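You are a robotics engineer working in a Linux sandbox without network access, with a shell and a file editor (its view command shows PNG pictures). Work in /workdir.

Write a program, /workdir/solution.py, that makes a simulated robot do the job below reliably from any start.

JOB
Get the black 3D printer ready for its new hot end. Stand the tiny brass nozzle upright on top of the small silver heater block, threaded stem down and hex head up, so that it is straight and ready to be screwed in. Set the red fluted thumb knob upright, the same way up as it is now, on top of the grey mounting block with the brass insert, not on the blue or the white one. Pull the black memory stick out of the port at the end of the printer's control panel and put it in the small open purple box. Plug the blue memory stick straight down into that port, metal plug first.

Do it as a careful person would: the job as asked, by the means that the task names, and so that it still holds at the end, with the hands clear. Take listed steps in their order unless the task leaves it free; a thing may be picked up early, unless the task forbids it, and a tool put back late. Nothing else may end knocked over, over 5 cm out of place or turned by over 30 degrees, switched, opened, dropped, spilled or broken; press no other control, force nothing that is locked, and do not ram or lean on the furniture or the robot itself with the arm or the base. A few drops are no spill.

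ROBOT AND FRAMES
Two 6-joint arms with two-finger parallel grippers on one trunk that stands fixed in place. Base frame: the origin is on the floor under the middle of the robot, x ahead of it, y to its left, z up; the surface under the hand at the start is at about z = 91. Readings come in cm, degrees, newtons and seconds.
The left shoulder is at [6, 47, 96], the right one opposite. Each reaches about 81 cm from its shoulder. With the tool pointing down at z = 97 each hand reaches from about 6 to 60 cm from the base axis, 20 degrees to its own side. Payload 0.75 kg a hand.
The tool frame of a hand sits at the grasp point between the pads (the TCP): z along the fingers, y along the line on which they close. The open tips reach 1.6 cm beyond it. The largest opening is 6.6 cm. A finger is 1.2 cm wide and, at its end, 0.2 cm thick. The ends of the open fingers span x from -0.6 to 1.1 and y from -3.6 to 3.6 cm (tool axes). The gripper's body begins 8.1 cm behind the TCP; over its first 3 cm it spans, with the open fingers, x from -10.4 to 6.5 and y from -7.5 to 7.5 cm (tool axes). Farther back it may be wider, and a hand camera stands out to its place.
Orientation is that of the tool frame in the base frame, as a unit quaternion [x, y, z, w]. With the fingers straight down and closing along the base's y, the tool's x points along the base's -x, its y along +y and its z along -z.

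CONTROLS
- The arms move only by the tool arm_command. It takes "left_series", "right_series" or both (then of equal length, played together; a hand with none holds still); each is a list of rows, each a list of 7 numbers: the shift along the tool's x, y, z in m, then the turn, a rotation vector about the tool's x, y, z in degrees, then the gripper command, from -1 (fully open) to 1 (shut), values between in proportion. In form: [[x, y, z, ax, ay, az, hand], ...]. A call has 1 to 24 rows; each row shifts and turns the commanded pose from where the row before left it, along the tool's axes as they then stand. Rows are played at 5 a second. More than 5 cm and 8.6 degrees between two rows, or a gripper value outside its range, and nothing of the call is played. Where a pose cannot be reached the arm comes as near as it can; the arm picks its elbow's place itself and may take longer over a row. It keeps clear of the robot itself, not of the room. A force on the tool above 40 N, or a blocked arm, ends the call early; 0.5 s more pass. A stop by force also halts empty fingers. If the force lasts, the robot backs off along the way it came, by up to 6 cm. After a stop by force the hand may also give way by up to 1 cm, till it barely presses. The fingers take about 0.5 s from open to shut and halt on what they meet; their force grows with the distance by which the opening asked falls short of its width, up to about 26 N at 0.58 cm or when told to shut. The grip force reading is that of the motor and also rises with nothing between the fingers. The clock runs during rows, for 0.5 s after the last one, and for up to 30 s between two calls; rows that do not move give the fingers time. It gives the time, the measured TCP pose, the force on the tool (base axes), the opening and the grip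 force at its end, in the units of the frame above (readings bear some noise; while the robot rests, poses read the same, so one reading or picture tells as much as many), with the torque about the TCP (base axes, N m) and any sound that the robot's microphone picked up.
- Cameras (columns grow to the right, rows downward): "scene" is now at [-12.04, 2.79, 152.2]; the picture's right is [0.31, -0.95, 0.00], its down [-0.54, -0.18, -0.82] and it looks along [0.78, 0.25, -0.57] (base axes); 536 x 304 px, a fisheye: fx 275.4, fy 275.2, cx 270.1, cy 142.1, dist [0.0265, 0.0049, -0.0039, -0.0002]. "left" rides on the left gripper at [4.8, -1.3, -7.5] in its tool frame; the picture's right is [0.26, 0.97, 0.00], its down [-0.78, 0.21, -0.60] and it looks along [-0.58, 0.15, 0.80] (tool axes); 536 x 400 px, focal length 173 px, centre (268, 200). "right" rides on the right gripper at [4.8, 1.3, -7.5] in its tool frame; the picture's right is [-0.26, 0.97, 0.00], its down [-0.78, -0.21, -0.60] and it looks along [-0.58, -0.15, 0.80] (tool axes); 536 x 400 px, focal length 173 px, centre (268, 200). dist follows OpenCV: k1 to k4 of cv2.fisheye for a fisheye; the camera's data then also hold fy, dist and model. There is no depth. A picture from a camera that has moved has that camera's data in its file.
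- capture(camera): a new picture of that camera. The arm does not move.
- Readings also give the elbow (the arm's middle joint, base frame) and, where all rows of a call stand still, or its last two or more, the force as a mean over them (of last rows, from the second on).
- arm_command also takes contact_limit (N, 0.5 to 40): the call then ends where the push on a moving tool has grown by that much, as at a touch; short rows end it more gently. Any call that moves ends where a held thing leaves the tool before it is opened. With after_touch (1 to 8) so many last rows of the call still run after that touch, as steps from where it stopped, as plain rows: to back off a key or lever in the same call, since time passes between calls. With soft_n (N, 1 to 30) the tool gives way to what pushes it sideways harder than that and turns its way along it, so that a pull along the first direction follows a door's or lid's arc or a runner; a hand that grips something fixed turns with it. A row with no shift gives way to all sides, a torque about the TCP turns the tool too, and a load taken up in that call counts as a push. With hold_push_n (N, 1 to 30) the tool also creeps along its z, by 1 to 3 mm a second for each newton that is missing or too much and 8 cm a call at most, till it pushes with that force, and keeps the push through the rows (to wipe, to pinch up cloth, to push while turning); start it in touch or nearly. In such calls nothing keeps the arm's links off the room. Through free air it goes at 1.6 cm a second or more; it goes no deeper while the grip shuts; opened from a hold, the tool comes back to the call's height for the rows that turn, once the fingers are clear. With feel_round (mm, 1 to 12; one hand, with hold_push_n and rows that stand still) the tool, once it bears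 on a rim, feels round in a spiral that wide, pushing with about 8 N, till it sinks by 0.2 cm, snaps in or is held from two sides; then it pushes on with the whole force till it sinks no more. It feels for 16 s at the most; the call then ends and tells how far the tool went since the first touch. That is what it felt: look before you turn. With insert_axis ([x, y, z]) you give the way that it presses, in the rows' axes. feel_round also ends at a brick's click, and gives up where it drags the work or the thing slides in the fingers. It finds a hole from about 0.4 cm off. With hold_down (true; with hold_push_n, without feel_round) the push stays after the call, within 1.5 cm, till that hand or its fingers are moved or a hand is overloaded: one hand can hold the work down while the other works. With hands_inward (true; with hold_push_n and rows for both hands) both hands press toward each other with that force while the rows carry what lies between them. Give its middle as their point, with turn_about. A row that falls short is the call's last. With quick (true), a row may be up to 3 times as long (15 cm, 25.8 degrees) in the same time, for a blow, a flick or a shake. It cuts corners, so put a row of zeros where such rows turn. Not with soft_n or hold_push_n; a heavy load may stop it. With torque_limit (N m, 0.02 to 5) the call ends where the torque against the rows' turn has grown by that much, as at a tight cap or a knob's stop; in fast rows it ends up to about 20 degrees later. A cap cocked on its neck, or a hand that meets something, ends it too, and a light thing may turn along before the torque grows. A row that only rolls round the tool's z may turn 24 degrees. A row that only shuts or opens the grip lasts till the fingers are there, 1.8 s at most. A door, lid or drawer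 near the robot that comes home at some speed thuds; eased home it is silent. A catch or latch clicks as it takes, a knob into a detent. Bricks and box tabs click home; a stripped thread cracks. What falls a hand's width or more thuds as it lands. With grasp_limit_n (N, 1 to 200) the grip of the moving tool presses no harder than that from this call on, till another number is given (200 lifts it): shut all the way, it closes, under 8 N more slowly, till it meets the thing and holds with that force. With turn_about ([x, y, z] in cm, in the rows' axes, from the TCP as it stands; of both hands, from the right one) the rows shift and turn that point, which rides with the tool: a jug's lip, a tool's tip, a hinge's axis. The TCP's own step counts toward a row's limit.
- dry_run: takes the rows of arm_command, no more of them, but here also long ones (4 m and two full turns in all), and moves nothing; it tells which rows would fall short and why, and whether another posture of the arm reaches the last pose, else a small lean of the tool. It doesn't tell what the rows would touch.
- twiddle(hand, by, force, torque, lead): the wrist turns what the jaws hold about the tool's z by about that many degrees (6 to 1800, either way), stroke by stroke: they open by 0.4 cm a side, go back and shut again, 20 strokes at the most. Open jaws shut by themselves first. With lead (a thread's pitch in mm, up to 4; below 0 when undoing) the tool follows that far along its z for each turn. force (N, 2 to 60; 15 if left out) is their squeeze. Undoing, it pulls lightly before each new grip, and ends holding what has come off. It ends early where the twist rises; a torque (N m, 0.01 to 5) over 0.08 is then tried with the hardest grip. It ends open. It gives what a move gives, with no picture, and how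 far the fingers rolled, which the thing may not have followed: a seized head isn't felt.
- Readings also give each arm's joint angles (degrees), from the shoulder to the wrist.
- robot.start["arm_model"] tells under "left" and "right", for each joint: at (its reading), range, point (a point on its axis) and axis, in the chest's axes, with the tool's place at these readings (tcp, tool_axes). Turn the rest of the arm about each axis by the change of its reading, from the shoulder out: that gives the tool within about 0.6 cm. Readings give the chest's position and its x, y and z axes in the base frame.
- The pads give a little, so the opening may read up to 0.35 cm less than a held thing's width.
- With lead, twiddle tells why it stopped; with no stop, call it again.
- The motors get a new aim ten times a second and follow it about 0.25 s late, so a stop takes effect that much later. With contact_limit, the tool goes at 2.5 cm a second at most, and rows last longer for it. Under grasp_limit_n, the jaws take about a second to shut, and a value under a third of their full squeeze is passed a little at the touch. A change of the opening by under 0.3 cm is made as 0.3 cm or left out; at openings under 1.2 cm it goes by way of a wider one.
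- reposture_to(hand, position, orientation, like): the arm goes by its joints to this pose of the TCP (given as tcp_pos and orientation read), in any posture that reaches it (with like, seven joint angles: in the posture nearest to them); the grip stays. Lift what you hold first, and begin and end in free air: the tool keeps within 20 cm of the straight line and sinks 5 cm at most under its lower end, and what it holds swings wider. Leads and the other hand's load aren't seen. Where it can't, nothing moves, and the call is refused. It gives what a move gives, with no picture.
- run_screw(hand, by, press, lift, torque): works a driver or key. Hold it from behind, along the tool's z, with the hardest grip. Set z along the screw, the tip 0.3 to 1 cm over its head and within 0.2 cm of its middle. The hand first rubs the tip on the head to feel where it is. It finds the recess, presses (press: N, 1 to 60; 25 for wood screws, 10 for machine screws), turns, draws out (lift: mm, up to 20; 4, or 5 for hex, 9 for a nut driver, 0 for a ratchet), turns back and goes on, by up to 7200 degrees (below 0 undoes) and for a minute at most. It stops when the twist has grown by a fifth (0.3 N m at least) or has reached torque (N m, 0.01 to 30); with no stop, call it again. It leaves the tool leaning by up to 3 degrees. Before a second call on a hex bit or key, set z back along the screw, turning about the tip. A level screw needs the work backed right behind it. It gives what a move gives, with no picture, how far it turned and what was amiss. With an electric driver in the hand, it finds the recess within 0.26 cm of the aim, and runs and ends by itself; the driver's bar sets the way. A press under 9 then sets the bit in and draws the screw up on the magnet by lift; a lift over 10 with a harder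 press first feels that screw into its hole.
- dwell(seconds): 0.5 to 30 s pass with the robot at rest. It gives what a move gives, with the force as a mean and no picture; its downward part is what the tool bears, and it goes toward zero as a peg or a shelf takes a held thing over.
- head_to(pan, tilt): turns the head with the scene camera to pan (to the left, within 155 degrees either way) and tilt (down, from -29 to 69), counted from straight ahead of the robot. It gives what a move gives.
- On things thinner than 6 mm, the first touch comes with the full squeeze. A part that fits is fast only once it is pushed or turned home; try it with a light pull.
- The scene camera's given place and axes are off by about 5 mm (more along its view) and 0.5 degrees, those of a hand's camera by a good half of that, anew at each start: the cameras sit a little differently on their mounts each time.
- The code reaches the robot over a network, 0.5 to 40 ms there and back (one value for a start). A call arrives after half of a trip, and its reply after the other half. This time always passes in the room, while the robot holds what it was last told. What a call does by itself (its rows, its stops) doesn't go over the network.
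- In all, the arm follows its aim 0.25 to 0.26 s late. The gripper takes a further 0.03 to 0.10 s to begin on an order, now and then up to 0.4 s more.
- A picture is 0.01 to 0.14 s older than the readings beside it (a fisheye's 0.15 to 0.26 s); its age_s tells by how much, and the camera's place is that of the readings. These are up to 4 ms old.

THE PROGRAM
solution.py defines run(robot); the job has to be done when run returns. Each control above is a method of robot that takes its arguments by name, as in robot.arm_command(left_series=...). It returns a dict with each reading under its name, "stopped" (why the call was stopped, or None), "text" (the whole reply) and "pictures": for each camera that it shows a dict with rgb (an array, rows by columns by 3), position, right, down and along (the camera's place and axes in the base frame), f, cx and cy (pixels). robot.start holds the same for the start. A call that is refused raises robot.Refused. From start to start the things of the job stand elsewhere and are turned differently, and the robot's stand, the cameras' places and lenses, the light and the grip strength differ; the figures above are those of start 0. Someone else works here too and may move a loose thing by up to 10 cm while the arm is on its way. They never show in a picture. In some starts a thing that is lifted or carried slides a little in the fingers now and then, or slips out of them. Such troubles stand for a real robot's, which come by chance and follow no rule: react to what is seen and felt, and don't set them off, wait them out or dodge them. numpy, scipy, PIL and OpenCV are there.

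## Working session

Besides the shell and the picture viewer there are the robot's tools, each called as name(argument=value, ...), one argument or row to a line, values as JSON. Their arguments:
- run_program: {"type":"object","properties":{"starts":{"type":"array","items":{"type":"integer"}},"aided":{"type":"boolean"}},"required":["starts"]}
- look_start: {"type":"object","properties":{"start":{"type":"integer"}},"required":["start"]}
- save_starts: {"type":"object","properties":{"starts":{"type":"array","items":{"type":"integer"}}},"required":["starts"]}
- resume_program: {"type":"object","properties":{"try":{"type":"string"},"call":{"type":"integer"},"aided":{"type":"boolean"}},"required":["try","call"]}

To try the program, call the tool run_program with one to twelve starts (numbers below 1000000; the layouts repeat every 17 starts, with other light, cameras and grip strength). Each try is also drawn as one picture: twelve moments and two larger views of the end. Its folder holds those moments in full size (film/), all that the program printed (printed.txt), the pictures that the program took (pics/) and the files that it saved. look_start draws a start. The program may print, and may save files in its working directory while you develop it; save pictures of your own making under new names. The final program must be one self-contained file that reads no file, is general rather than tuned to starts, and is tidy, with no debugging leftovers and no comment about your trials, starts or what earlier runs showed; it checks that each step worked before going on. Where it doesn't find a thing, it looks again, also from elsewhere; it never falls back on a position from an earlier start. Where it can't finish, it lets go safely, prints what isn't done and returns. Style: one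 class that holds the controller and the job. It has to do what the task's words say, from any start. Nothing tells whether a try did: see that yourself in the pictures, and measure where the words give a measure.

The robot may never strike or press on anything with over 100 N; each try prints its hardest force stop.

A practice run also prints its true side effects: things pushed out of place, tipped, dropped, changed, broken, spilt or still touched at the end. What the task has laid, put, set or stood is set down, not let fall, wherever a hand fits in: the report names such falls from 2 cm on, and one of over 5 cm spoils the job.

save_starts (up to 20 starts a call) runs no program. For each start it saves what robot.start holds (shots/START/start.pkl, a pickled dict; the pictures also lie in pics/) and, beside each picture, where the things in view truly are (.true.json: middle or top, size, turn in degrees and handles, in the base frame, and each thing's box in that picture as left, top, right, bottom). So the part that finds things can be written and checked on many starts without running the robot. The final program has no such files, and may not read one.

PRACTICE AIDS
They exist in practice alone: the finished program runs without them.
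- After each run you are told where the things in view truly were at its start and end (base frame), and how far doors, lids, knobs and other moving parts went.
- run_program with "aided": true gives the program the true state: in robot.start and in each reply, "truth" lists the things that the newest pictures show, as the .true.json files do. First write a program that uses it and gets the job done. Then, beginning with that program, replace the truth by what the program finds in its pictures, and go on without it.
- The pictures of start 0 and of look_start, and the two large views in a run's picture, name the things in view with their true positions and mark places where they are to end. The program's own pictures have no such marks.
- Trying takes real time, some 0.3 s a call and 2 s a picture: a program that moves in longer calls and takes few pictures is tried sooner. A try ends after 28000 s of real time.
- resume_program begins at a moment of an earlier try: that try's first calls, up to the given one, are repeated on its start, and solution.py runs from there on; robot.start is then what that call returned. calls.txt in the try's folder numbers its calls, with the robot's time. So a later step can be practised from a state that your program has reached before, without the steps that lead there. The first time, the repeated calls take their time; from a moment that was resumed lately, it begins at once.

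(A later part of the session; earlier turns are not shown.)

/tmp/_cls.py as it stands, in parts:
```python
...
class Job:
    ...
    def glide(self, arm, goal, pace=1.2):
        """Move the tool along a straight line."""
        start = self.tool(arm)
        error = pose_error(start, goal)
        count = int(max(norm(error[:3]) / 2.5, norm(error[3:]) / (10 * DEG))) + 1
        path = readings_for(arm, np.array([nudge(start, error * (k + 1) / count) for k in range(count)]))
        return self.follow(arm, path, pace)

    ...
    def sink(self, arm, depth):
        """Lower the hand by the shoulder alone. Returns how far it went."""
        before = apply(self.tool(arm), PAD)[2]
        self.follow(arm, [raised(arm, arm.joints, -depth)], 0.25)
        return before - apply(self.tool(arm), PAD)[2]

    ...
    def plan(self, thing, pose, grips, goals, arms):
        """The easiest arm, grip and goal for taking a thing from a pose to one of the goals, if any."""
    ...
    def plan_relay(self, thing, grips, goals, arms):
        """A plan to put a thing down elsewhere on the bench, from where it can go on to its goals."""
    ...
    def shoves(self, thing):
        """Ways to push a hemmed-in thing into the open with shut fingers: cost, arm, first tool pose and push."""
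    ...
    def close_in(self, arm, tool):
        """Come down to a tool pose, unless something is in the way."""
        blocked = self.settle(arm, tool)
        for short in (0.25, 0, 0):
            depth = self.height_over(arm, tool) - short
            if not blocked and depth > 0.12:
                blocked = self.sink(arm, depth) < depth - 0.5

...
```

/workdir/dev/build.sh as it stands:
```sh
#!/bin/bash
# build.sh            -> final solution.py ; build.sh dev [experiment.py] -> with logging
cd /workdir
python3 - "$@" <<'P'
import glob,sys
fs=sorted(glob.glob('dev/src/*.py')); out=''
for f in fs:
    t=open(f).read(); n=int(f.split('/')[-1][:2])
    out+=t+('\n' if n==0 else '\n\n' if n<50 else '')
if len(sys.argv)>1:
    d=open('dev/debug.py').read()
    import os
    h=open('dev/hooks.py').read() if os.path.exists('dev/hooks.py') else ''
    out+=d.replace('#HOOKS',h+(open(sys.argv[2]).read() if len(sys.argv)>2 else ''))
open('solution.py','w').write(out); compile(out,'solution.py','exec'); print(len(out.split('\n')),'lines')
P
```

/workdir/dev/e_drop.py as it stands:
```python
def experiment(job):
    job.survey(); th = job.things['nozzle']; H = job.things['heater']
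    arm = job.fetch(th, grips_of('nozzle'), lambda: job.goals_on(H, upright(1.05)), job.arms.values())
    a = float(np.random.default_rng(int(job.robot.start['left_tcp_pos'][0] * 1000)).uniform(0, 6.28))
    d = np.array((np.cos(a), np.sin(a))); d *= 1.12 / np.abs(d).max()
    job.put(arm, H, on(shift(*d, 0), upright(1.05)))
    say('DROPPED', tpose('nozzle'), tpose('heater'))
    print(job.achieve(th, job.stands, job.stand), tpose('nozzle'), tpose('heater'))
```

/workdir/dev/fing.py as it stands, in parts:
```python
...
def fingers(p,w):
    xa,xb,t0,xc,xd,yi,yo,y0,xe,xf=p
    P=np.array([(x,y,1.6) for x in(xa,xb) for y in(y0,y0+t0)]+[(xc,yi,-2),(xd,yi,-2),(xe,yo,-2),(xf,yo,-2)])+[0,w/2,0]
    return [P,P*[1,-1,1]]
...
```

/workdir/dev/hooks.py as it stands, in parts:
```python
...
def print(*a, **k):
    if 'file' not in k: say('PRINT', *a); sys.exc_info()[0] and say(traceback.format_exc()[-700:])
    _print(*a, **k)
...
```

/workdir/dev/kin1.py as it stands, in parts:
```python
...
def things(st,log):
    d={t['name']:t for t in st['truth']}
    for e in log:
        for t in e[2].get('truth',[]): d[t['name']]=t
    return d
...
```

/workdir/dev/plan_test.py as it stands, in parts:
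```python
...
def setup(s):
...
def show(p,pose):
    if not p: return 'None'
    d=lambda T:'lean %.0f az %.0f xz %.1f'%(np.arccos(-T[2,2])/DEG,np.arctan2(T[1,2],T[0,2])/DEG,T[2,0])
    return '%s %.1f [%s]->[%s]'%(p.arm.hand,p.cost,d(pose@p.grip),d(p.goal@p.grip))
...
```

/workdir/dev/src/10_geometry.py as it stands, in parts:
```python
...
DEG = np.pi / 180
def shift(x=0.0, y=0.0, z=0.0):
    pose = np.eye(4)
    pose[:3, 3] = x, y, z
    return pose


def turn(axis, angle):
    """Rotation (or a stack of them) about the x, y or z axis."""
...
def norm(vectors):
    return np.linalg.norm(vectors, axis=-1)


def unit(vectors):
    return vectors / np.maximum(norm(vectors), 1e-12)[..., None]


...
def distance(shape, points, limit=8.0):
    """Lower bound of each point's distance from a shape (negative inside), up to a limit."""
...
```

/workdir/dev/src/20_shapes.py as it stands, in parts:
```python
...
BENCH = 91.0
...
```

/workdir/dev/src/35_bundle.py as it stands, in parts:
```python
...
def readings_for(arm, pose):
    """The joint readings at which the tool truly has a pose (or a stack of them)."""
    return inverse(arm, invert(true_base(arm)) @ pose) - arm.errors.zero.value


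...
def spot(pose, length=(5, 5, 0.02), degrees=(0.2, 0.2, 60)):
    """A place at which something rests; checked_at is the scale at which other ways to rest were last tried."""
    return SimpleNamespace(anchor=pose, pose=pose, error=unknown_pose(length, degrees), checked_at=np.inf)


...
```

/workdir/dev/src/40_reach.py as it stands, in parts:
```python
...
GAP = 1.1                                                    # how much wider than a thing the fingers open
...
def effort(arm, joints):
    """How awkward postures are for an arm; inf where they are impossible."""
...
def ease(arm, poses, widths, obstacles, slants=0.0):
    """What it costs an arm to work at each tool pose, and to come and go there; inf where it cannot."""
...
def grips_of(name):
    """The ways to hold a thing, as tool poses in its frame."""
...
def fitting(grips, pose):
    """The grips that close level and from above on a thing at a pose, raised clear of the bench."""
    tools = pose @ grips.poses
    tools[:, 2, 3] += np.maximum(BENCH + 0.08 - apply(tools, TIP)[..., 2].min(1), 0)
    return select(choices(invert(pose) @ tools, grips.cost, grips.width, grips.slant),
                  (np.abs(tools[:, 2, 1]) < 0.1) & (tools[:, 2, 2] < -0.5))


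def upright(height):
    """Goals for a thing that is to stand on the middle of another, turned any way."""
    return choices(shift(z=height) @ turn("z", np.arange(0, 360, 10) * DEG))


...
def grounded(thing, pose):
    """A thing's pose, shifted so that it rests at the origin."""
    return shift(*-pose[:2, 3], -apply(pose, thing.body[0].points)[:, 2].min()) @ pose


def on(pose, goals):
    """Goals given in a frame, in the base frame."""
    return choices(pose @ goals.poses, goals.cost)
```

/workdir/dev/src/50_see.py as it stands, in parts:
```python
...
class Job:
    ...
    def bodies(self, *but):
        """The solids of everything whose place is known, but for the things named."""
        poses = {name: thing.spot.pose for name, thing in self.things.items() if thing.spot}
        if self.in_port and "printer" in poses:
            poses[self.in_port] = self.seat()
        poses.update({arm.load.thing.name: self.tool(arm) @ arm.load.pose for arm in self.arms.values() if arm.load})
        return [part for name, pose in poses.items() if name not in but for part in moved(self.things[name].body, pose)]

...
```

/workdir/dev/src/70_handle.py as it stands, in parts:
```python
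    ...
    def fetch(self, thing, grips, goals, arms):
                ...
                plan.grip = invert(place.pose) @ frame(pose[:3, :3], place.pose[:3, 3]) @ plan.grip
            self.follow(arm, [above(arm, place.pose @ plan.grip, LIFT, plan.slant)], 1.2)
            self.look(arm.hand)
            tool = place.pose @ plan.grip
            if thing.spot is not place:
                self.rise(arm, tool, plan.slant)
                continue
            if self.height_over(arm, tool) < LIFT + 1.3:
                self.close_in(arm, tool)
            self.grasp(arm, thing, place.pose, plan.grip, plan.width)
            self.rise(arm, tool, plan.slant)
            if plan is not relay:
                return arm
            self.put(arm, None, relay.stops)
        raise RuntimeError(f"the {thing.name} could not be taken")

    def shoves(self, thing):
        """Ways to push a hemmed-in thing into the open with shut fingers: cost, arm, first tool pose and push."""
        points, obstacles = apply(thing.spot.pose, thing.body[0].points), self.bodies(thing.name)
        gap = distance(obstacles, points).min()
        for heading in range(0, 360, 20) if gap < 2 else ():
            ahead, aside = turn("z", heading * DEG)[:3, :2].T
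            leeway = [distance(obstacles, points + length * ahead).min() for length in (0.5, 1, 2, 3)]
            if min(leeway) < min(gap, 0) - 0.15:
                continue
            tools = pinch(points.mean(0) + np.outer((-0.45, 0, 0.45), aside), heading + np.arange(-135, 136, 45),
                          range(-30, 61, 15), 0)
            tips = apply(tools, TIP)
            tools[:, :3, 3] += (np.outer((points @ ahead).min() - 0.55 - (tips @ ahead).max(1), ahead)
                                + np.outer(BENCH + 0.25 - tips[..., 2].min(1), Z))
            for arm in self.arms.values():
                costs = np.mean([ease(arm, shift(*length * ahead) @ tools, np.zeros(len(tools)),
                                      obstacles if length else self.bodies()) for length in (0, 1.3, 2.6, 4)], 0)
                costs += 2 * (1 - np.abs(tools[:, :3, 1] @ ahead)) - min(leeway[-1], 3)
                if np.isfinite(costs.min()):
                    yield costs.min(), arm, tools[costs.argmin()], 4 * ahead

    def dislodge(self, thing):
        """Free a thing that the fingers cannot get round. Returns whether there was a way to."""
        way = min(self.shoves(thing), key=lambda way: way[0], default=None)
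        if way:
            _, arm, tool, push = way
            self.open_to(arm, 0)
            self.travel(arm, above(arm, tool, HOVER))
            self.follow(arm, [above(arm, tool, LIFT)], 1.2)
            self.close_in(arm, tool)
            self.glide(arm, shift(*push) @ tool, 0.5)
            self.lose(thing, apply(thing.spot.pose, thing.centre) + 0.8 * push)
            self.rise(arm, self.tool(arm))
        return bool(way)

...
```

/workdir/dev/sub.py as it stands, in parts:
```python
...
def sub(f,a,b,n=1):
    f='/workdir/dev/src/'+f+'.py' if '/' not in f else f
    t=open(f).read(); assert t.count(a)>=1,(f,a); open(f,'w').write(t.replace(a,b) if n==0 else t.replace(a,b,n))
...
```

```bash
cd /workdir; cat dev/src/50_see.py
```

```text
# ---------------------------------------------------------------- the controller and the job


class Job:
    def __init__(self, robot):
        self.robot = robot
        self.arms = {hand: make_arm(robot.start, hand) for hand in ("left", "right")}
        self.things = catalogue()
        self.views = []
        self.in_port, self.askew = "black stick", np.eye(4)
        self.estimate = SimpleNamespace(columns={})
        self.head_mount = unknown_pose((0.5, 0.5, 0.7), 0.6)
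        self.grid = np.stack(np.meshgrid(np.arange(15, 85, 0.25), np.arange(-70, 70, 0.25), BENCH,
                                         indexing="ij"), -1)[:, :, 0]
        self.bare = np.zeros(self.grid.shape[:2], bool)
        self.note(robot.start)

    def note(self, reply):
        """Take the readings of a reply. Fingers that have come together have lost their load."""
        for hand, arm in self.arms.items():
            pose = frame(Rotation.from_quat(reply[f"{hand}_orientation"]).as_matrix(), reply[f"{hand}_tcp_pos"])
            arm.joints = inverse(arm, pose)
            arm.width = reply[f"{hand}_grip_width"]
        for arm in self.arms.values():
            if arm.load and arm.width < 0.3:
                thing, arm.load = arm.load.thing, None
                self.lose(thing, self.tool(arm)[:3, 3])
                raise RuntimeError(f"the {thing.name} slipped out of the fingers")
        return reply

    def tool(self, arm):
        return true_frames(arm, arm.joints)[-1]

    def other(self, arm):
        return self.arms["left" if arm.hand == "right" else "right"]

    def seat(self):
        return self.things["printer"].spot.pose @ SEAT

    def holder(self, thing):
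        return next((arm for arm in self.arms.values() if arm.load and arm.load.thing is thing), None)

    def bodies(self, *but):
        """The solids of everything whose place is known, but for the things named."""
        poses = {name: thing.spot.pose for name, thing in self.things.items() if thing.spot}
        if self.in_port and "printer" in poses:
            poses[self.in_port] = self.seat()
        poses.update({arm.load.thing.name: self.tool(arm) @ arm.load.pose for arm in self.arms.values() if arm.load})
        return [part for name, pose in poses.items() if name not in but for part in moved(self.things[name].body, pose)]

    def obstacles(self, arm):
        """All that an arm has to keep clear of."""
        return self.bodies(arm.load and arm.load.thing.name) + arm_shape(self.other(arm))

    # ------------------------------------------------------------ seeing

    def look(self, camera):
        return self.study(camera, self.robot.capture(camera=camera)["pictures"][camera])

    def study(self, camera, picture):
        """Find what a picture shows, and improve all estimates by it."""
        view = make_view(camera, picture)
        view.arm = arm = self.arms.get(camera)
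        view.mount = arm.errors.mount if arm else self.head_mount
        view.slack = unknown_pose(0.025, 0.06) if arm else unknown_pose(0.2, 0.2)
        view.joints = arm.joints if arm else None
        aim_view(view)
        if self.views:
            self.views[-1].image = None
        self.views.append(view)
        if arm and arm.width > 1.6 and not arm.load:
            self.sight_fingers(view)
        view.screens = [part for one in self.arms.values() for part in arm_shape(one)[:5 if one is arm else None]]
        if arm and arm.load:
            self.sight_load(view, arm.load)
        for thing in self.things.values():
            if thing.spot:
                self.track(view, thing)
        self.refine(view)
        if any([self.detect(view, thing) for thing in self.things.values()
                if thing.merit < SURE and thing.name != self.in_port and not self.holder(thing)]):
            self.refine(view)
        self.bare |= bare_bench(view, self.grid)
        return view

    def sight_fingers(self, view):
        """The fingers' outline tells how the camera sits on the hand."""
        first = id(view.mount) not in self.estimate.columns
        found = fit(view, fingers_shape(round(view.arm.width, 2))[:2], view.tool, doubt(0.3, 0.3),
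                    reaches=(8, 5, 3, 2, 1.5) if first else (3, 1.5))
        if found and found.support > 0.5:
            edges = select(found.edges, found.edges.points[:, 2] > -1.9)
            edges.weight *= 0.25
            view.sightings.append((None, edges))

    @staticmethod
    def sight_load(view, load):
        """See how a held thing sits between the fingers, where it may have slid or turned."""
        found = fit_held(view, load, 0, 0, 0.04, 1)
        bar = found.support + 0.15 if found else 0.5
        if bar < 1:
            fits = [fit_held(view, load, sunk, angle, 0.15, 8)
                    for sunk in (-0.5, 0, 0.4, 0.8) for angle in (0, -15, 15, -32, 32)]
            better = [entry for entry in fits if entry and entry.support > bar]
            found = max(better, key=lambda entry: entry.support, default=found)
        if found and found.support > 0.4:
            load.pose = invert(view.tool) @ found.pose

    @staticmethod
    def sight_foot(view, load, level):
        """See more closely how a held thing sits, now that its foot is known to bear at a level."""
        fits = [fit_held(view, load, (view.tool @ load.pose)[2, 3] - level, angle, 0.015, 2) for angle in (0, -3, 3, -6, 6)]
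        found = max(filter(None, fits), key=lambda entry: entry.support, default=None)
        if found and found.support > 0.35:
            load.pose = invert(view.tool) @ found.pose

    def sight_port(self, view):
        """The pose in which a stick will sit in the port, if the port shows and is empty."""
        screens = view.screens + self.bodies("printer", self.in_port)
        found = fit(view, port_shape(), self.seat(), doubt((0.3, 0.3, 0.01), (0.1, 0.1, 0.5)), screens, (5, 3, 2, 1.5))
        return found.pose if found and found.score > 0.65 else None

    def sight_plugged(self, stick):
        """The pose of a stick in the port, if it shows there. Seen from the side, lean and height can be told apart."""
        for heading in (-90, -45, -130):
            view = self.view_from(apply(self.seat(), TAIL), self.arms.values(), 8, lean=50, heading=heading)
            fits = [view and fit(view, stick.shape, shift(z=height) @ self.seat() @ turn("y", lean * DEG),
                                 doubt((0.12, 0.1, 0.2), (2, 4, 3)), self.screens_for(view, stick), (5, 3, 2, 1.5))
                    for height in (0, 0.7) for lean in (0, -6, 6, -12, 12)]
            found = max(filter(None, fits), key=lambda found: found.score - 0.004 * found.strain, default=None)
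            if found and found.score > 0.2:
                return found.pose
        return None

    def screens_for(self, view, thing):
        return view.screens + self.bodies(thing.name)

    def track(self, view, thing):
        """Fit a thing where it is expected. One that should show there and does not is forgotten."""
        pose, screens = thing.spot.pose, self.screens_for(view, thing)
        middle, eye = apply(pose, thing.centre), view.pose[:3, 3]
        if unit(middle - eye) @ view.pose[:3, 2] < 0.45:
            return
        edges, visible = outline(view, thing.shape, pose, screens)
        if visible < 0.45 or len(edges.points) < 10:
            return
        spread, size = expected_doubt(self.estimate, view, thing.spot), scale(view, middle)
        across = view.pose[:3, :2]
        radius = min(1.5 + size * (0.15 + 3 * np.trace(across.T @ spread[:3, :3] @ across) ** 0.5), 30)
        step, _ = slide(view, edges, radius)
        guess = shift(*eye + norm(middle - eye) * sight_line(view, project(view, middle) + step) - middle) @ pose
        found = fit(view, thing.shape, guess, 2 * spread + doubt(0.1, 1), screens)
        clear = visible > 0.85 and size > 5 and thing.name != "printer"
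        if not found or found.score < 0.5:
            if clear and not (found and found.score > 0.3):
                self.forget(thing)
            return
        if clear and size > 1.3 * thing.spot.checked_at and found.score < 0.9:
            thing.spot.checked_at = size
            other = match(view, thing, apply(found.pose, thing.centre), thing.spot.ground, screens)
            if other and other.score > found.score + 0.08:
                trust = thing.merit
                self.adopt(view, thing, other)
                thing.merit = max(thing.merit, trust)
                return
        self.enter(view, thing, found)

    def forget(self, thing):
        for view in self.views:
            view.sightings = [entry for entry in view.sightings if entry[0] is None or entry[0] is not thing.spot]
        thing.spot, thing.merit = None, 0.0

    def lose(self, thing, point):
        """A thing has fallen or rolled from a point, and may lie any way up."""
        self.forget(thing)
        thing.last_place, thing.tumbled, thing.refuted, thing.failed_grips = np.r_[point[:2], BENCH + 1], True, [], []

    def adopt(self, view, thing, found):
        """Believe from now on that a thing rests where it was matched."""
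        for one in [thing] + self.rivals(thing, found.rest):
            self.forget(one)
        thing.spot = spot(found.rest)
        thing.spot.checked_at = scale(view, found.rest[:3, 3])
        thing.spot.ground = apply(found.rest, thing.body[0].points)[:, 2].min()
        self.enter(view, thing, found)

    def enter(self, view, thing, found):
        view.sightings.append((thing.spot, found.edges))
        thing.merit, thing.seen = max(thing.merit, merit(view, thing, found)), view
        if thing.merit >= SURE:
            thing.last_place = apply(thing.spot.pose, thing.centre)

    def detect(self, view, thing):
        """Search a picture for a thing that lies on the bench."""
        printer, allowed = self.things["printer"], self.grid[..., 0] > 0
        if thing is not printer:
            if not printer.spot:
                return False
            x, y, _ = np.moveaxis(apply(invert(printer.spot.pose), self.grid), -1, 0)
            allowed = (((y > -1.5) & (x < 4)) | (y > 5.5) | (x < -6)) & np.any(
                [norm(self.grid - arm.shoulder) < 76 for arm in self.arms.values()], 0)
        if thing.last_place is not None:
            allowed &= norm(self.grid - thing.last_place) < 28
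        screens, best, bar = self.screens_for(view, thing), None, max(thing.merit + 0.03, 0.4)
        for rank, point in enumerate(blobs(view, thing, self.grid, allowed)):
            for found in filter(None, (match(view, thing, point, ground, screens)
                                       for ground in self.grounds(view, thing, point))):
                found.score *= 0.7 ** any(norm((found.rest[:3, 3] - place)[:2]) < 2.5 for place in thing.refuted)
                moved_on = thing.last_place is not None and norm(apply(found.rest, thing.centre) - thing.last_place) > 0.9
                worth = merit(view, thing, found) * 0.85 ** moved_on
                if worth * 0.95 ** rank > bar and all(one.merit < worth - 0.1 for one in self.rivals(thing, found.rest)):
                    best, bar = found, worth * 0.95 ** rank
        if best:
            self.adopt(view, thing, best)
        return bool(best)

    def grounds(self, view, thing, point):
        """The heights at which a thing that shows at a point may rest: on the bench, or on its stand."""
        name, top = STANDS.get(thing.name, (None, 0))
        stand = self.things.get(name)
        if stand and stand.last_place is not None:
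            offset = on_level(view, project(view, point), point[2] + top) - stand.last_place
            if norm(offset[:2]) < 1.3 * stand.reach:
                return BENCH + top, BENCH
        return BENCH,

    def rivals(self, thing, pose):
        """The other things that are believed to lie where a thing would at a pose."""
        others = [(rival, apply(rival.spot.pose, rival.centre) - apply(pose, thing.centre))
                  for rival in self.things.values()
                  if rival.spot and rival is not thing and not {rival.name, thing.name} & {"printer", "box"}]
        return [rival for rival, offset in others
                if norm(offset[:2]) < max(rival.reach, thing.reach) + 0.4 and abs(offset[2]) < 0.75]

    def refine(self, view):
        """Fit all unknowns to all sightings, and drop those of the new view that disagree."""
        def miss(place, edges):
            pixels = project(view, apply(view.tool if place is None else place.pose, edges.points))
            return np.average(np.abs(((edges.pixels - pixels) * edges.normals).sum(1)), weights=edges.weight + 1e-6)

        if not view.sightings:
            return
        tolerance = max(miss(*entry) for entry in view.sightings)
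        while tolerance > 1.2:
            adjust(self.views, tolerance)
            tolerance /= 2.5
        self.estimate = adjust(self.views, 0.6)
        view.sightings = [entry for entry in view.sightings if miss(*entry) < 1.0]
        for thing in self.things.values():
            if thing.spot and thing.seen is view and all(place is not thing.spot for place, _ in view.sightings):
                thing.seen = None
                if thing.name != "printer":
                    self.forget(thing)
```

```bash
cd /workdir; cat dev/sub.py; cat dev/lg.sh; ls runs | tail -12; W=200 bash dev/lg.sh 020_start11 0 400 | tail -40
```

```text
import re
def sub(f,a,b,n=1):
    f='/workdir/dev/src/'+f+'.py' if '/' not in f else f
    t=open(f).read(); assert t.count(a)>=1,(f,a); open(f,'w').write(t.replace(a,b) if n==0 else t.replace(a,b,n))
def put(f,name,new):
    """replace the def `name` (function or method) by new text"""
    f='/workdir/dev/src/'+f+'.py'; t=open(f).read()
    m=re.search(r'^( *)def %s\(.*?(?=^\1(?:def |@|# -----)|\Z)'%name,t,re.S|re.M); assert m,name
    old=m.group(0); tail=old[len(old.rstrip('\n')):]
    open(f,'w').write(t[:m.start()]+(new.strip('\n')+tail if new else '')+t[m.end():])
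#!/bin/bash
# lg.sh RUN FROM TO
awk -v a=${2:-0} -v b=${3:-99999} '{ if (match($0,/^\[[0-9]+\]/)) n=substr($0,2,RLENGTH-2)+0; if (n>=a && n<=b) print }' /workdir/runs/$1/log.txt | sed -E 's/ (knob|box|grey|nozz|heat|blac|blue)-[0-9.]+//g; s/ +/ /g; s/\[ /[/g; s/ \]/]/g' | cut -c1-${W:-190} | grep -v "travelled\|\] open"
019_start53
019_start54
019_start55
019_start56
020_start0
020_start11
020_start13
020_start2
020_start3
020_start5
020_start50
020_start9
[44] == stands nozzle False nozzle c[62.7, -14.3, 91.4] tilt 84 yaw 177.0 z[90.6, 92.1]
[44] ==== stand
[44] ==== dislodge nozzle c[62.7, -14.3, 91.4] tilt 84 yaw 177.0 z[90.6, 92.1] heater c[60.7, -16.7, 91.5] tilt 0 yaw 11.0 z[91.0, 92.1]
[48] settled [0.05 -0.07 -0.56 -0.62 0.84 -0.09] tip [64.06 -15.51 92.18] F [-4.8, -2.5, 3.8] w 0.00
[49] sank 0.47 of 0.31 tip [64.09 -15.56 91.71] F [-12.9, -5.6, 1.1] w 0.00 None
[50] glided [-0.24 -0.22 -0.22 0.16 0.4 -0.19] tip [62.35 -11.89 91.84] F [-23.3, -15.8, -3.1] w 0.00 
[51] dislodged True nozzle c[61.9, -13.5, 91.4] tilt 84 yaw -175.0 z[90.6, 92.1] heater c[60.7, -16.7, 91.5] tilt 0 yaw 11.0 z[91.0, 92.1]
[51] find nozzle 0.00
[53] view right prin*1.00[0.06 -0.07] knob*0.96[0.17 0.02 0.01] blue*0.85[0.18 0.02 0.05] grey*0.93[0.18 0. 0.01] nozz*0.86[0.09 0.01 -0.01] heat*0.80[0.14 -0.01 0.03]
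[53] ==== dislodge nozzle c[61.9, -13.5, 91.4] tilt 84 yaw -175.0 z[90.6, 92.1] heater c[60.7, -16.7, 91.5] tilt 0 yaw 11.0 z[91.0, 92.1]
[59] settled [0.03 0.03 -0.34 -0.23 -0.03 -0.18] tip [63.27 -14.81 91.96] F [3.9, 1.8, 4.3] w 0.00
[60] sank 0.26 of 0.34 tip [63.07 -14.75 91.7] F [-14.7, -8.0, -1.5] w 0.00 None
[61] glided [-0.1 0.11 -0.2 -0.11 0.03 0.34] tip [61.4 -11.43 91.82] F [-17.5, -14.0, -0.7] w 0.00 
[62] dislodged True nozzle c[60.7, -12.5, 91.4] tilt 84 yaw -170.0 z[90.6, 92.1] heater c[60.7, -16.7, 91.5] tilt 0 yaw 11.0 z[91.0, 92.1]
[62] find nozzle 0.00
[64] view right prin*1.00[0.07 -0.08] knob*0.96[0.18 0.02 0.01] blue*0.85[0.18 0.03 0.05] grey*0.93[0.19 0. 0.01] nozz*0.86[0.14 -0.05 -0.01] heat*0.80[0.15 -0.02 0.03]
[64] ==== dislodge nozzle c[60.7, -12.5, 91.4] tilt 84 yaw -170.0 z[90.6, 92.1] heater c[60.7, -16.7, 91.5] tilt 0 yaw 11.0 z[91.0, 92.1]
[64] dislodged False nozzle c[60.7, -12.5, 91.4] tilt 84 yaw -170.0 z[90.6, 92.1] heater c[60.7, -16.7, 91.5] tilt 0 yaw 11.0 z[91.0, 92.1]
[64] PRINT Trouble: the nozzle cannot be reached.
[64] )
 ~~~~~~~~~~~~^^^^^^^^^^^^^
 File "solution.py", line 1883, in attempt
 return action(*arguments)
 File "solution.py", line 1956, in g
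 r = f(self, *a, **k)
 File "solution.py", line 1690, in stand
 arm = self.holder(thing) or self.fetch(thing, grips_of(thing.name), lambda: self.goals_on(stand, goals),
 ~~~~~~~~~~^^^^^^^^^^^^^^^^^^^^^^^^^^^^^^^^^^^^^^^^^^^^^^^^^^^^^^^^^^^^^^^^^^
 self.arms.values())
 ^^^^^^^^^^^^^^^^^^^
 File "solution.py", line 1463, in fetch
 raise LookupError(f"the {thing.name} cannot be reached")
LookupError: the nozzle cannot be reached

[64] ==== unload
[64] PRINT False nozzle c[60.7, -12.5, 91.4] tilt 84 yaw -170.0 z[90.6, 92.1] heater c[60.7, -16.7, 91.5] tilt 0 yaw 11.0 z[91.0, 92.1]
[64] PRINT calls 64 pics 18 clock 134 real 216 cpu 42
[64] left zero [0.18 -0.06 0.15 -0.73 -0.65 -3.99] base [0.08 0. 0.07 -0.13 -0.01 0.02] mount [-0.1 -0.28 -0.21 0.16 -0.13 0.08]
[64] right zero [-0.17 -0.14 0.38 0.77 -0.03 0.89] base [0.3 -0.13 0.1 0.12 0.06 -0.02] mount [-0.09 -0.26 0.03 -0.03 0.22 0.27]
[64] final printer 1.00 [0.07 -0.08] knob 0.96 [0.18 0.02 0.01] box 0.74 [0.14 -0.1 0.] blue stick 0.85 [0.18 0.03 0.05] grey block 0.93 [0.19 0. 0.01] nozzle 0.86 [0.14 -0.05 -0.01] heater 0.80 [0.15
```

```bash
cd /workdir; python3 - <<'P'
exec(open('dev/sub.py').read())
sub('70_handle','BENCH + 0.25 - tips','BENCH + 0.05 - tips')
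sub('70_handle','''            self.close_in(arm, tool)
            self.glide(arm, shift(*push) @ tool, 0.5)''','''            self.close_in(arm, tool)
            self.sink(arm, 0.4)
            self.glide(arm, shift(*push) @ tool, 0.5)''')
P
cat dev/lib.py | head -40
cat > dev/lie_test.py <<'P'
exec(open('/workdir/dev/plan_test.py').read().split("if __name__")[0])
s=int(sys.argv[1]); job=setup(s); th=job.things['nozzle']; H=job.things['heater']
print('heater',H.spot.pose[:3,3])
g=on(H.spot.pose,upright(1.05)); arms=list(job.arms.values())
x,y=map(float,sys.argv[2:4])
for yaw in range(0,360,45):
    pose=turn('z',yaw*DEG)@turn('x',86*DEG)
    pose=shift(x,y,BENCH)@grounded(th,pose); th.spot=spot(pose); t=time.time()
    p=job.plan(th,pose,grips_of('nozzle'),g,arms); o=show(p,pose)
    if not p or p.cost>9:
        p=job.plan_relay(th,grips_of('nozzle'),g,arms); o+=' RELAY '+show(p,pose)+(str(p.goal[:2,3]) if p else '')
    gr=fitting(grips_of('nozzle'),pose); tools=pose@gr.poses
    print(yaw,'head dir',np.round(pose[:2,2],1),o,'%.1fs'%(time.time()-t),len(tools),[int(np.isfinite(effort(a,readings_for(a,tools))).sum()) for a in arms],[int(np.isfinite(ease(a,tools,gr.width+GAP,job.bodies('nozzle'),gr.slant)).sum()) for a in arms])
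P
bash dev/build.sh; python3 dev/lie_test.py 11 60.7 -12.5
```

```text
import glob,os,pickle,sys,json,time
for _f in sorted(glob.glob('/workdir/dev/src/*.py')):
    if os.path.basename(_f)<'50': exec(compile(open(_f).read(),_f,'exec'))
_cls=[f for f in sorted(glob.glob('/workdir/dev/src/*.py')) if os.path.basename(f)>='50']
if _cls:
    open('/tmp/_cls.py','w').write(''.join(open(f).read() for f in _cls)); exec(compile(open('/tmp/_cls.py').read(),'/tmp/_cls.py','exec'))
np.set_printoptions(linewidth=200,suppress=True,precision=2)
sys.path.insert(0,'/workdir/dev')
from mont import mont
def tool(r,h): return frame(Rotation.from_quat(r[h+'_orientation']).as_matrix(),r[h+'_tcp_pos'])
def canvas(v,k=2.,gamma=.7,top=1.15):
    return cv2.resize(((np.clip(v.image/top,0,1))**gamma*255).astype(np.uint8)[:,:,::-1],None,fx=k,fy=k,interpolation=cv2.INTER_CUBIC)
def wire(b,v,shape,pose,k,col=(0,255,0),org=(0,0)):
    eye=apply(invert(pose),v.pose[:3,3])
    for p in shape:
        f=(p.planes@np.r_[eye,1]>0)[p.faces]; sharp=np.prod(p.planes[p.faces,:3],1).sum(1)<.75
        for e in p.points[p.ends[(f[:,0]!=f[:,1])|(f.all(1)&sharp)]]:
            s=apply(pose,np.linspace(e[0],e[1],12)); s=s[(s-v.pose[:3,3])@v.pose[:3,2]>.5]
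            if len(s)>1:
                u=np.clip((project(v,s)-org+.5)*k-.5,-2e4,2e4); cv2.polylines(b,[(u*16).astype(np.int32)],False,col,1,cv2.LINE_AA,4)
def dots(b,px,k,col=(0,0,255),org=(0,0)):
    for u in px-np.array(org): cv2.circle(b,(int((u[0]+.5)*k),int((u[1]+.5)*k)),1,col,-1)
def patch(v,point,cm,size=160,gamma=.8,top=1.15,wires=(),pts=None,text=None):
    """crop about a world point, +-cm wide, hand pictures turned upright"""
    point=np.asarray(point,float); c=project(v,point); r=cm*norm(project(v,point+v.pose[:3,0]*.1)-c)/.1; k=size/2/r; org=c-r+.5
    M=np.array([[k,0,(.5-org[0])*k-.5],[0,k,(.5-org[1])*k-.5]])
    b=cv2.warpAffine(v.image,M,(size,size),flags=cv2.INTER_CUBIC); b=(np.clip(b/top,0,1)**gamma*255).astype(np.uint8)[:,:,::-1].copy()
    for w in wires: wire(b,v,w[0],w[1],k,w[2] if len(w)>2 else (0,255,0),org)
    if pts is not None: dots(b,pts,k,org=org)
    if v.camera!='scene' and v.pose[2,1]>0: b=b[::-1,::-1].copy()
    if text: cv2.putText(b,text,(2,11),0,.38,(255,0,255),1)
    return b
NAMES={'brass nozzle':'nozzle','heater block':'heater','red fluted knob':'knob','grey mounting block':'mount','purple project box':'box','blue memory stick':'blue','black memory stick':'black','printer one stick port':'printer'}
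def truth_pose(t):
    n=NAMES[t['name']]
    if n=='printer': return shift(*t['top'][:2],BENCH)
    P=shift(*t['centre'])@turn('z',t['yaw']*DEG)
    if n=='blue' and t['tilt']>45: return shift(*t['centre'][:2],91.45)@turn('z',t['yaw']*DEG)@turn('x',np.pi/2)@shift(z=-2.6)
    P[2,3]=t['foot_top_z'][0]; return P
1925 lines
heater [ 60.7 -16.7  91. ]
0 head dir [ 0. -1.] None RELAY None 4.8s 68 [0, 8] [0, 0]
45 head dir [ 0.7 -0.7] None RELAY None 4.7s 68 [0, 0] [0, 0]
90 head dir [ 1. -0.] None RELAY right 10.4 [lean 40 az -0 xz -0.6]->[lean 40 az 135 xz -0.6][ 39. -12.] 5.1s 68 [0, 14] [0, 12]
135 head dir [0.7 0.7] None RELAY right 9.8 [lean 40 az 45 xz -0.6]->[lean 40 az 135 xz -0.6][ 39. -12.] 5.1s 68 [0, 16] [0, 6]
180 head dir [0. 1.] None RELAY None 4.7s 68 [0, 4] [0, 0]
225 head dir [-0.7  0.7] None RELAY None 4.7s 68 [0, 0] [0, 0]
270 head dir [-1.  0.] right 4.6 [lean 37 az 0 xz 0.6]->[lean 49 az -19 xz -0.8] 0.1s 68 [0, 18] [0, 16]
315 head dir [-0.7 -0.7] right 8.6 [lean 44 az 45 xz -0.7]->[lean 42 az -19 xz 0.7] 0.1s 68 [0, 20] [0, 7]
```

```bash
cd /workdir; python3 - <<'P'
exec(open('dev/sub.py').read())
sub('70_handle','"""Ways to push a hemmed-in thing into the open with shut fingers: cost, arm, first tool pose and push."""','"""Ways to push a hemmed-in or distant thing within easy reach: cost, arm, first tool pose and push."""')
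sub('70_handle','''        gap = distance(obstacles, points).min()
        for heading in range(0, 360, 20) if gap < 2 else ():''','''        gap = distance(obstacles, points).min()
        outward = min((points[0] - arm.shoulder for arm in self.arms.values()), key=norm)
        distant = norm(outward) > 60
        for heading in range(0, 360, 20) if gap < 2 or distant else ():''')
sub('70_handle','''                costs += 2 * (1 - np.abs(tools[:, :3, 1] @ ahead)) - min(leeway[-1], 3)
''','''                costs += 2 * (1 - np.abs(tools[:, :3, 1] @ ahead) + distant * unit(outward) @ ahead) - min(leeway[-1], 3)
''')
sub('70_handle','''"""Free a thing that the fingers cannot get round. Returns whether there was a way to."""''','''"""Push a thing that cannot be gripped where it lies, with shut fingers. Returns whether there was a way to."""''')
P
cat >> dev/lie_test.py <<'P'
    w=min(job.shoves(th),key=lambda w:w[0],default=None); print('    shove',w and (round(w[0],1),w[1].hand,w[3],w[2][:3,2]))
P
python3 dev/lie_test.py 11 60.7 -12.5; W=220 bash dev/lg.sh 020_start3 20 400 | tail -30
```

```text
heater [ 60.7 -16.7  91. ]
0 head dir [ 0. -1.] None RELAY None 4.9s 68 [0, 8] [0, 0]
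    shove (np.float64(-2.8), 'right', array([-3.76,  1.37,  0.  ]), array([ 0.45,  0.21, -0.87]))
45 head dir [ 0.7 -0.7] None RELAY None 4.7s 68 [0, 0] [0, 0]
    shove (np.float64(-2.8), 'right', array([-3.76,  1.37,  0.  ]), array([ 0.45,  0.21, -0.87]))
90 head dir [ 1. -0.] None RELAY right 10.4 [lean 40 az -0 xz -0.6]->[lean 40 az 135 xz -0.6][ 39. -12.] 5.2s 68 [0, 14] [0, 12]
    shove (np.float64(-3.0), 'right', array([-3.76,  1.37,  0.  ]), array([ 0.64,  0.3 , -0.71]))
135 head dir [0.7 0.7] None RELAY right 9.8 [lean 40 az 45 xz -0.6]->[lean 40 az 135 xz -0.6][ 39. -12.] 5.0s 68 [0, 16] [0, 6]
    shove (np.float64(-3.0), 'right', array([-3.76,  1.37,  0.  ]), array([ 0.64,  0.3 , -0.71]))
180 head dir [0. 1.] None RELAY None 4.5s 68 [0, 4] [0, 0]
    shove (np.float64(-3.0), 'right', array([-3.76,  1.37,  0.  ]), array([ 0.45,  0.21, -0.87]))
225 head dir [-0.7  0.7] None RELAY None 4.4s 68 [0, 0] [0, 0]
    shove (np.float64(-3.2), 'right', array([-3.06,  2.57,  0.  ]), array([ 0.32,  0.38, -0.87]))
270 head dir [-1.  0.] right 4.6 [lean 37 az 0 xz 0.6]->[lean 49 az -19 xz -0.8] 0.1s 68 [0, 18] [0, 16]
    shove (np.float64(-3.7), 'right', array([-4.,  0.,  0.]), array([ 0.35,  0.35, -0.87]))
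315 head dir [-0.7 -0.7] right 8.6 [lean 44 az 45 xz -0.7]->[lean 42 az -19 xz 0.7] 0.1s 68 [0, 20] [0, 7]
    shove (np.float64(-3.2), 'right', array([-3.76,  1.37,  0.  ]), array([ 0.45,  0.21, -0.87]))
[20] view left F prin-1.00 knob*0.98[-0.04 -0.4 -0.01] box*0.78[-0.18 -0.41 0.02] grey*0.82[-0.04 -0.53 -0.01] nozz*0.98[-0.08 -0.31 -0.01]
[21] settled [0.01 -0.01 -1.01 0.6 0.59 0.03] tip [35.55 5.41 92.84] F [-1.4, 1.6, 5.0] w 1.96
[22] sank 0.86 of 0.76 tip [35.59 5.53 91.97] F [-3.7, 4.1, 3.0] w 1.96 None
[23] sank 0.16 of 0.15 tip [35.59 5.55 91.81] F [-3.8, 2.7, 4.1] w 1.96 None
[25] Traceback (most recent call last):
 File "solution.py", line 2017, in run
 (globals().get('experiment') or Job.run)(job)
 ~~~~~~~~~~~~~~~~~~~~~~~~~~~~~~~~~~~~~~~~^^^^^
 File "solution.py", line 2010, in experiment
 job.put(arm, H, on(shift(*d, 0), upright(1.05)))
 ~~~~~~~^^^^^^^^^^^^^^^^^^^^^^^^^^^^^^^^^^^^^^^^^
 File "solution.py", line 1588, in put
 load, goal = arm.load, self.hover(arm, target, goals)
 ~~~~~~~~~~^^^^^^^^^^^^^^^^^^^^
 File "solution.py", line 1577, in hover
 way = self.way_to(arm, on(base, goals))
 File "solution.py", line 1563, in way_to
 raise RuntimeError(f"the {load.thing.name} cannot be brought to its place as it is held")
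RuntimeError: the nozzle cannot be brought to its place as it is held

[25] PRINT calls 25 pics 11 clock 62 real 105 cpu 19
[25] left zero [0.12 -0.22 0.51 -1.7 -0.88 3.41] base [0.21 0.07 0.08 -0.15 -0.07 0.01] mount [-0.01 -0.02 -0.37 -0.12 -0.21 -0.16]
[25] right zero [0.69 0.21 -0.27 -3.82 1.91 -0.5] base [0.1 -0. -0.07 -0.06 -0. 0.06] mount [-0.03 -0.09 0.15 0.11 0.06 0.05]
[25] final printer 1.00 [-0.19 -0.5] knob 0.98 [-0.04 -0.4 -0.01] box 0.78 [-0.18 -0.41 0.02] blue stick 0.70 [0.09 -0.34 0.06] grey block 0.82 [-0.04 -0.53 -0.01] nozzle 0.98 heater 0.75 [-0.13 -0.4 0.06] black stick 0.
```

```bash
cd /workdir; bash dev/build.sh dev dev/e_drop.py
```

```text
2030 lines
```

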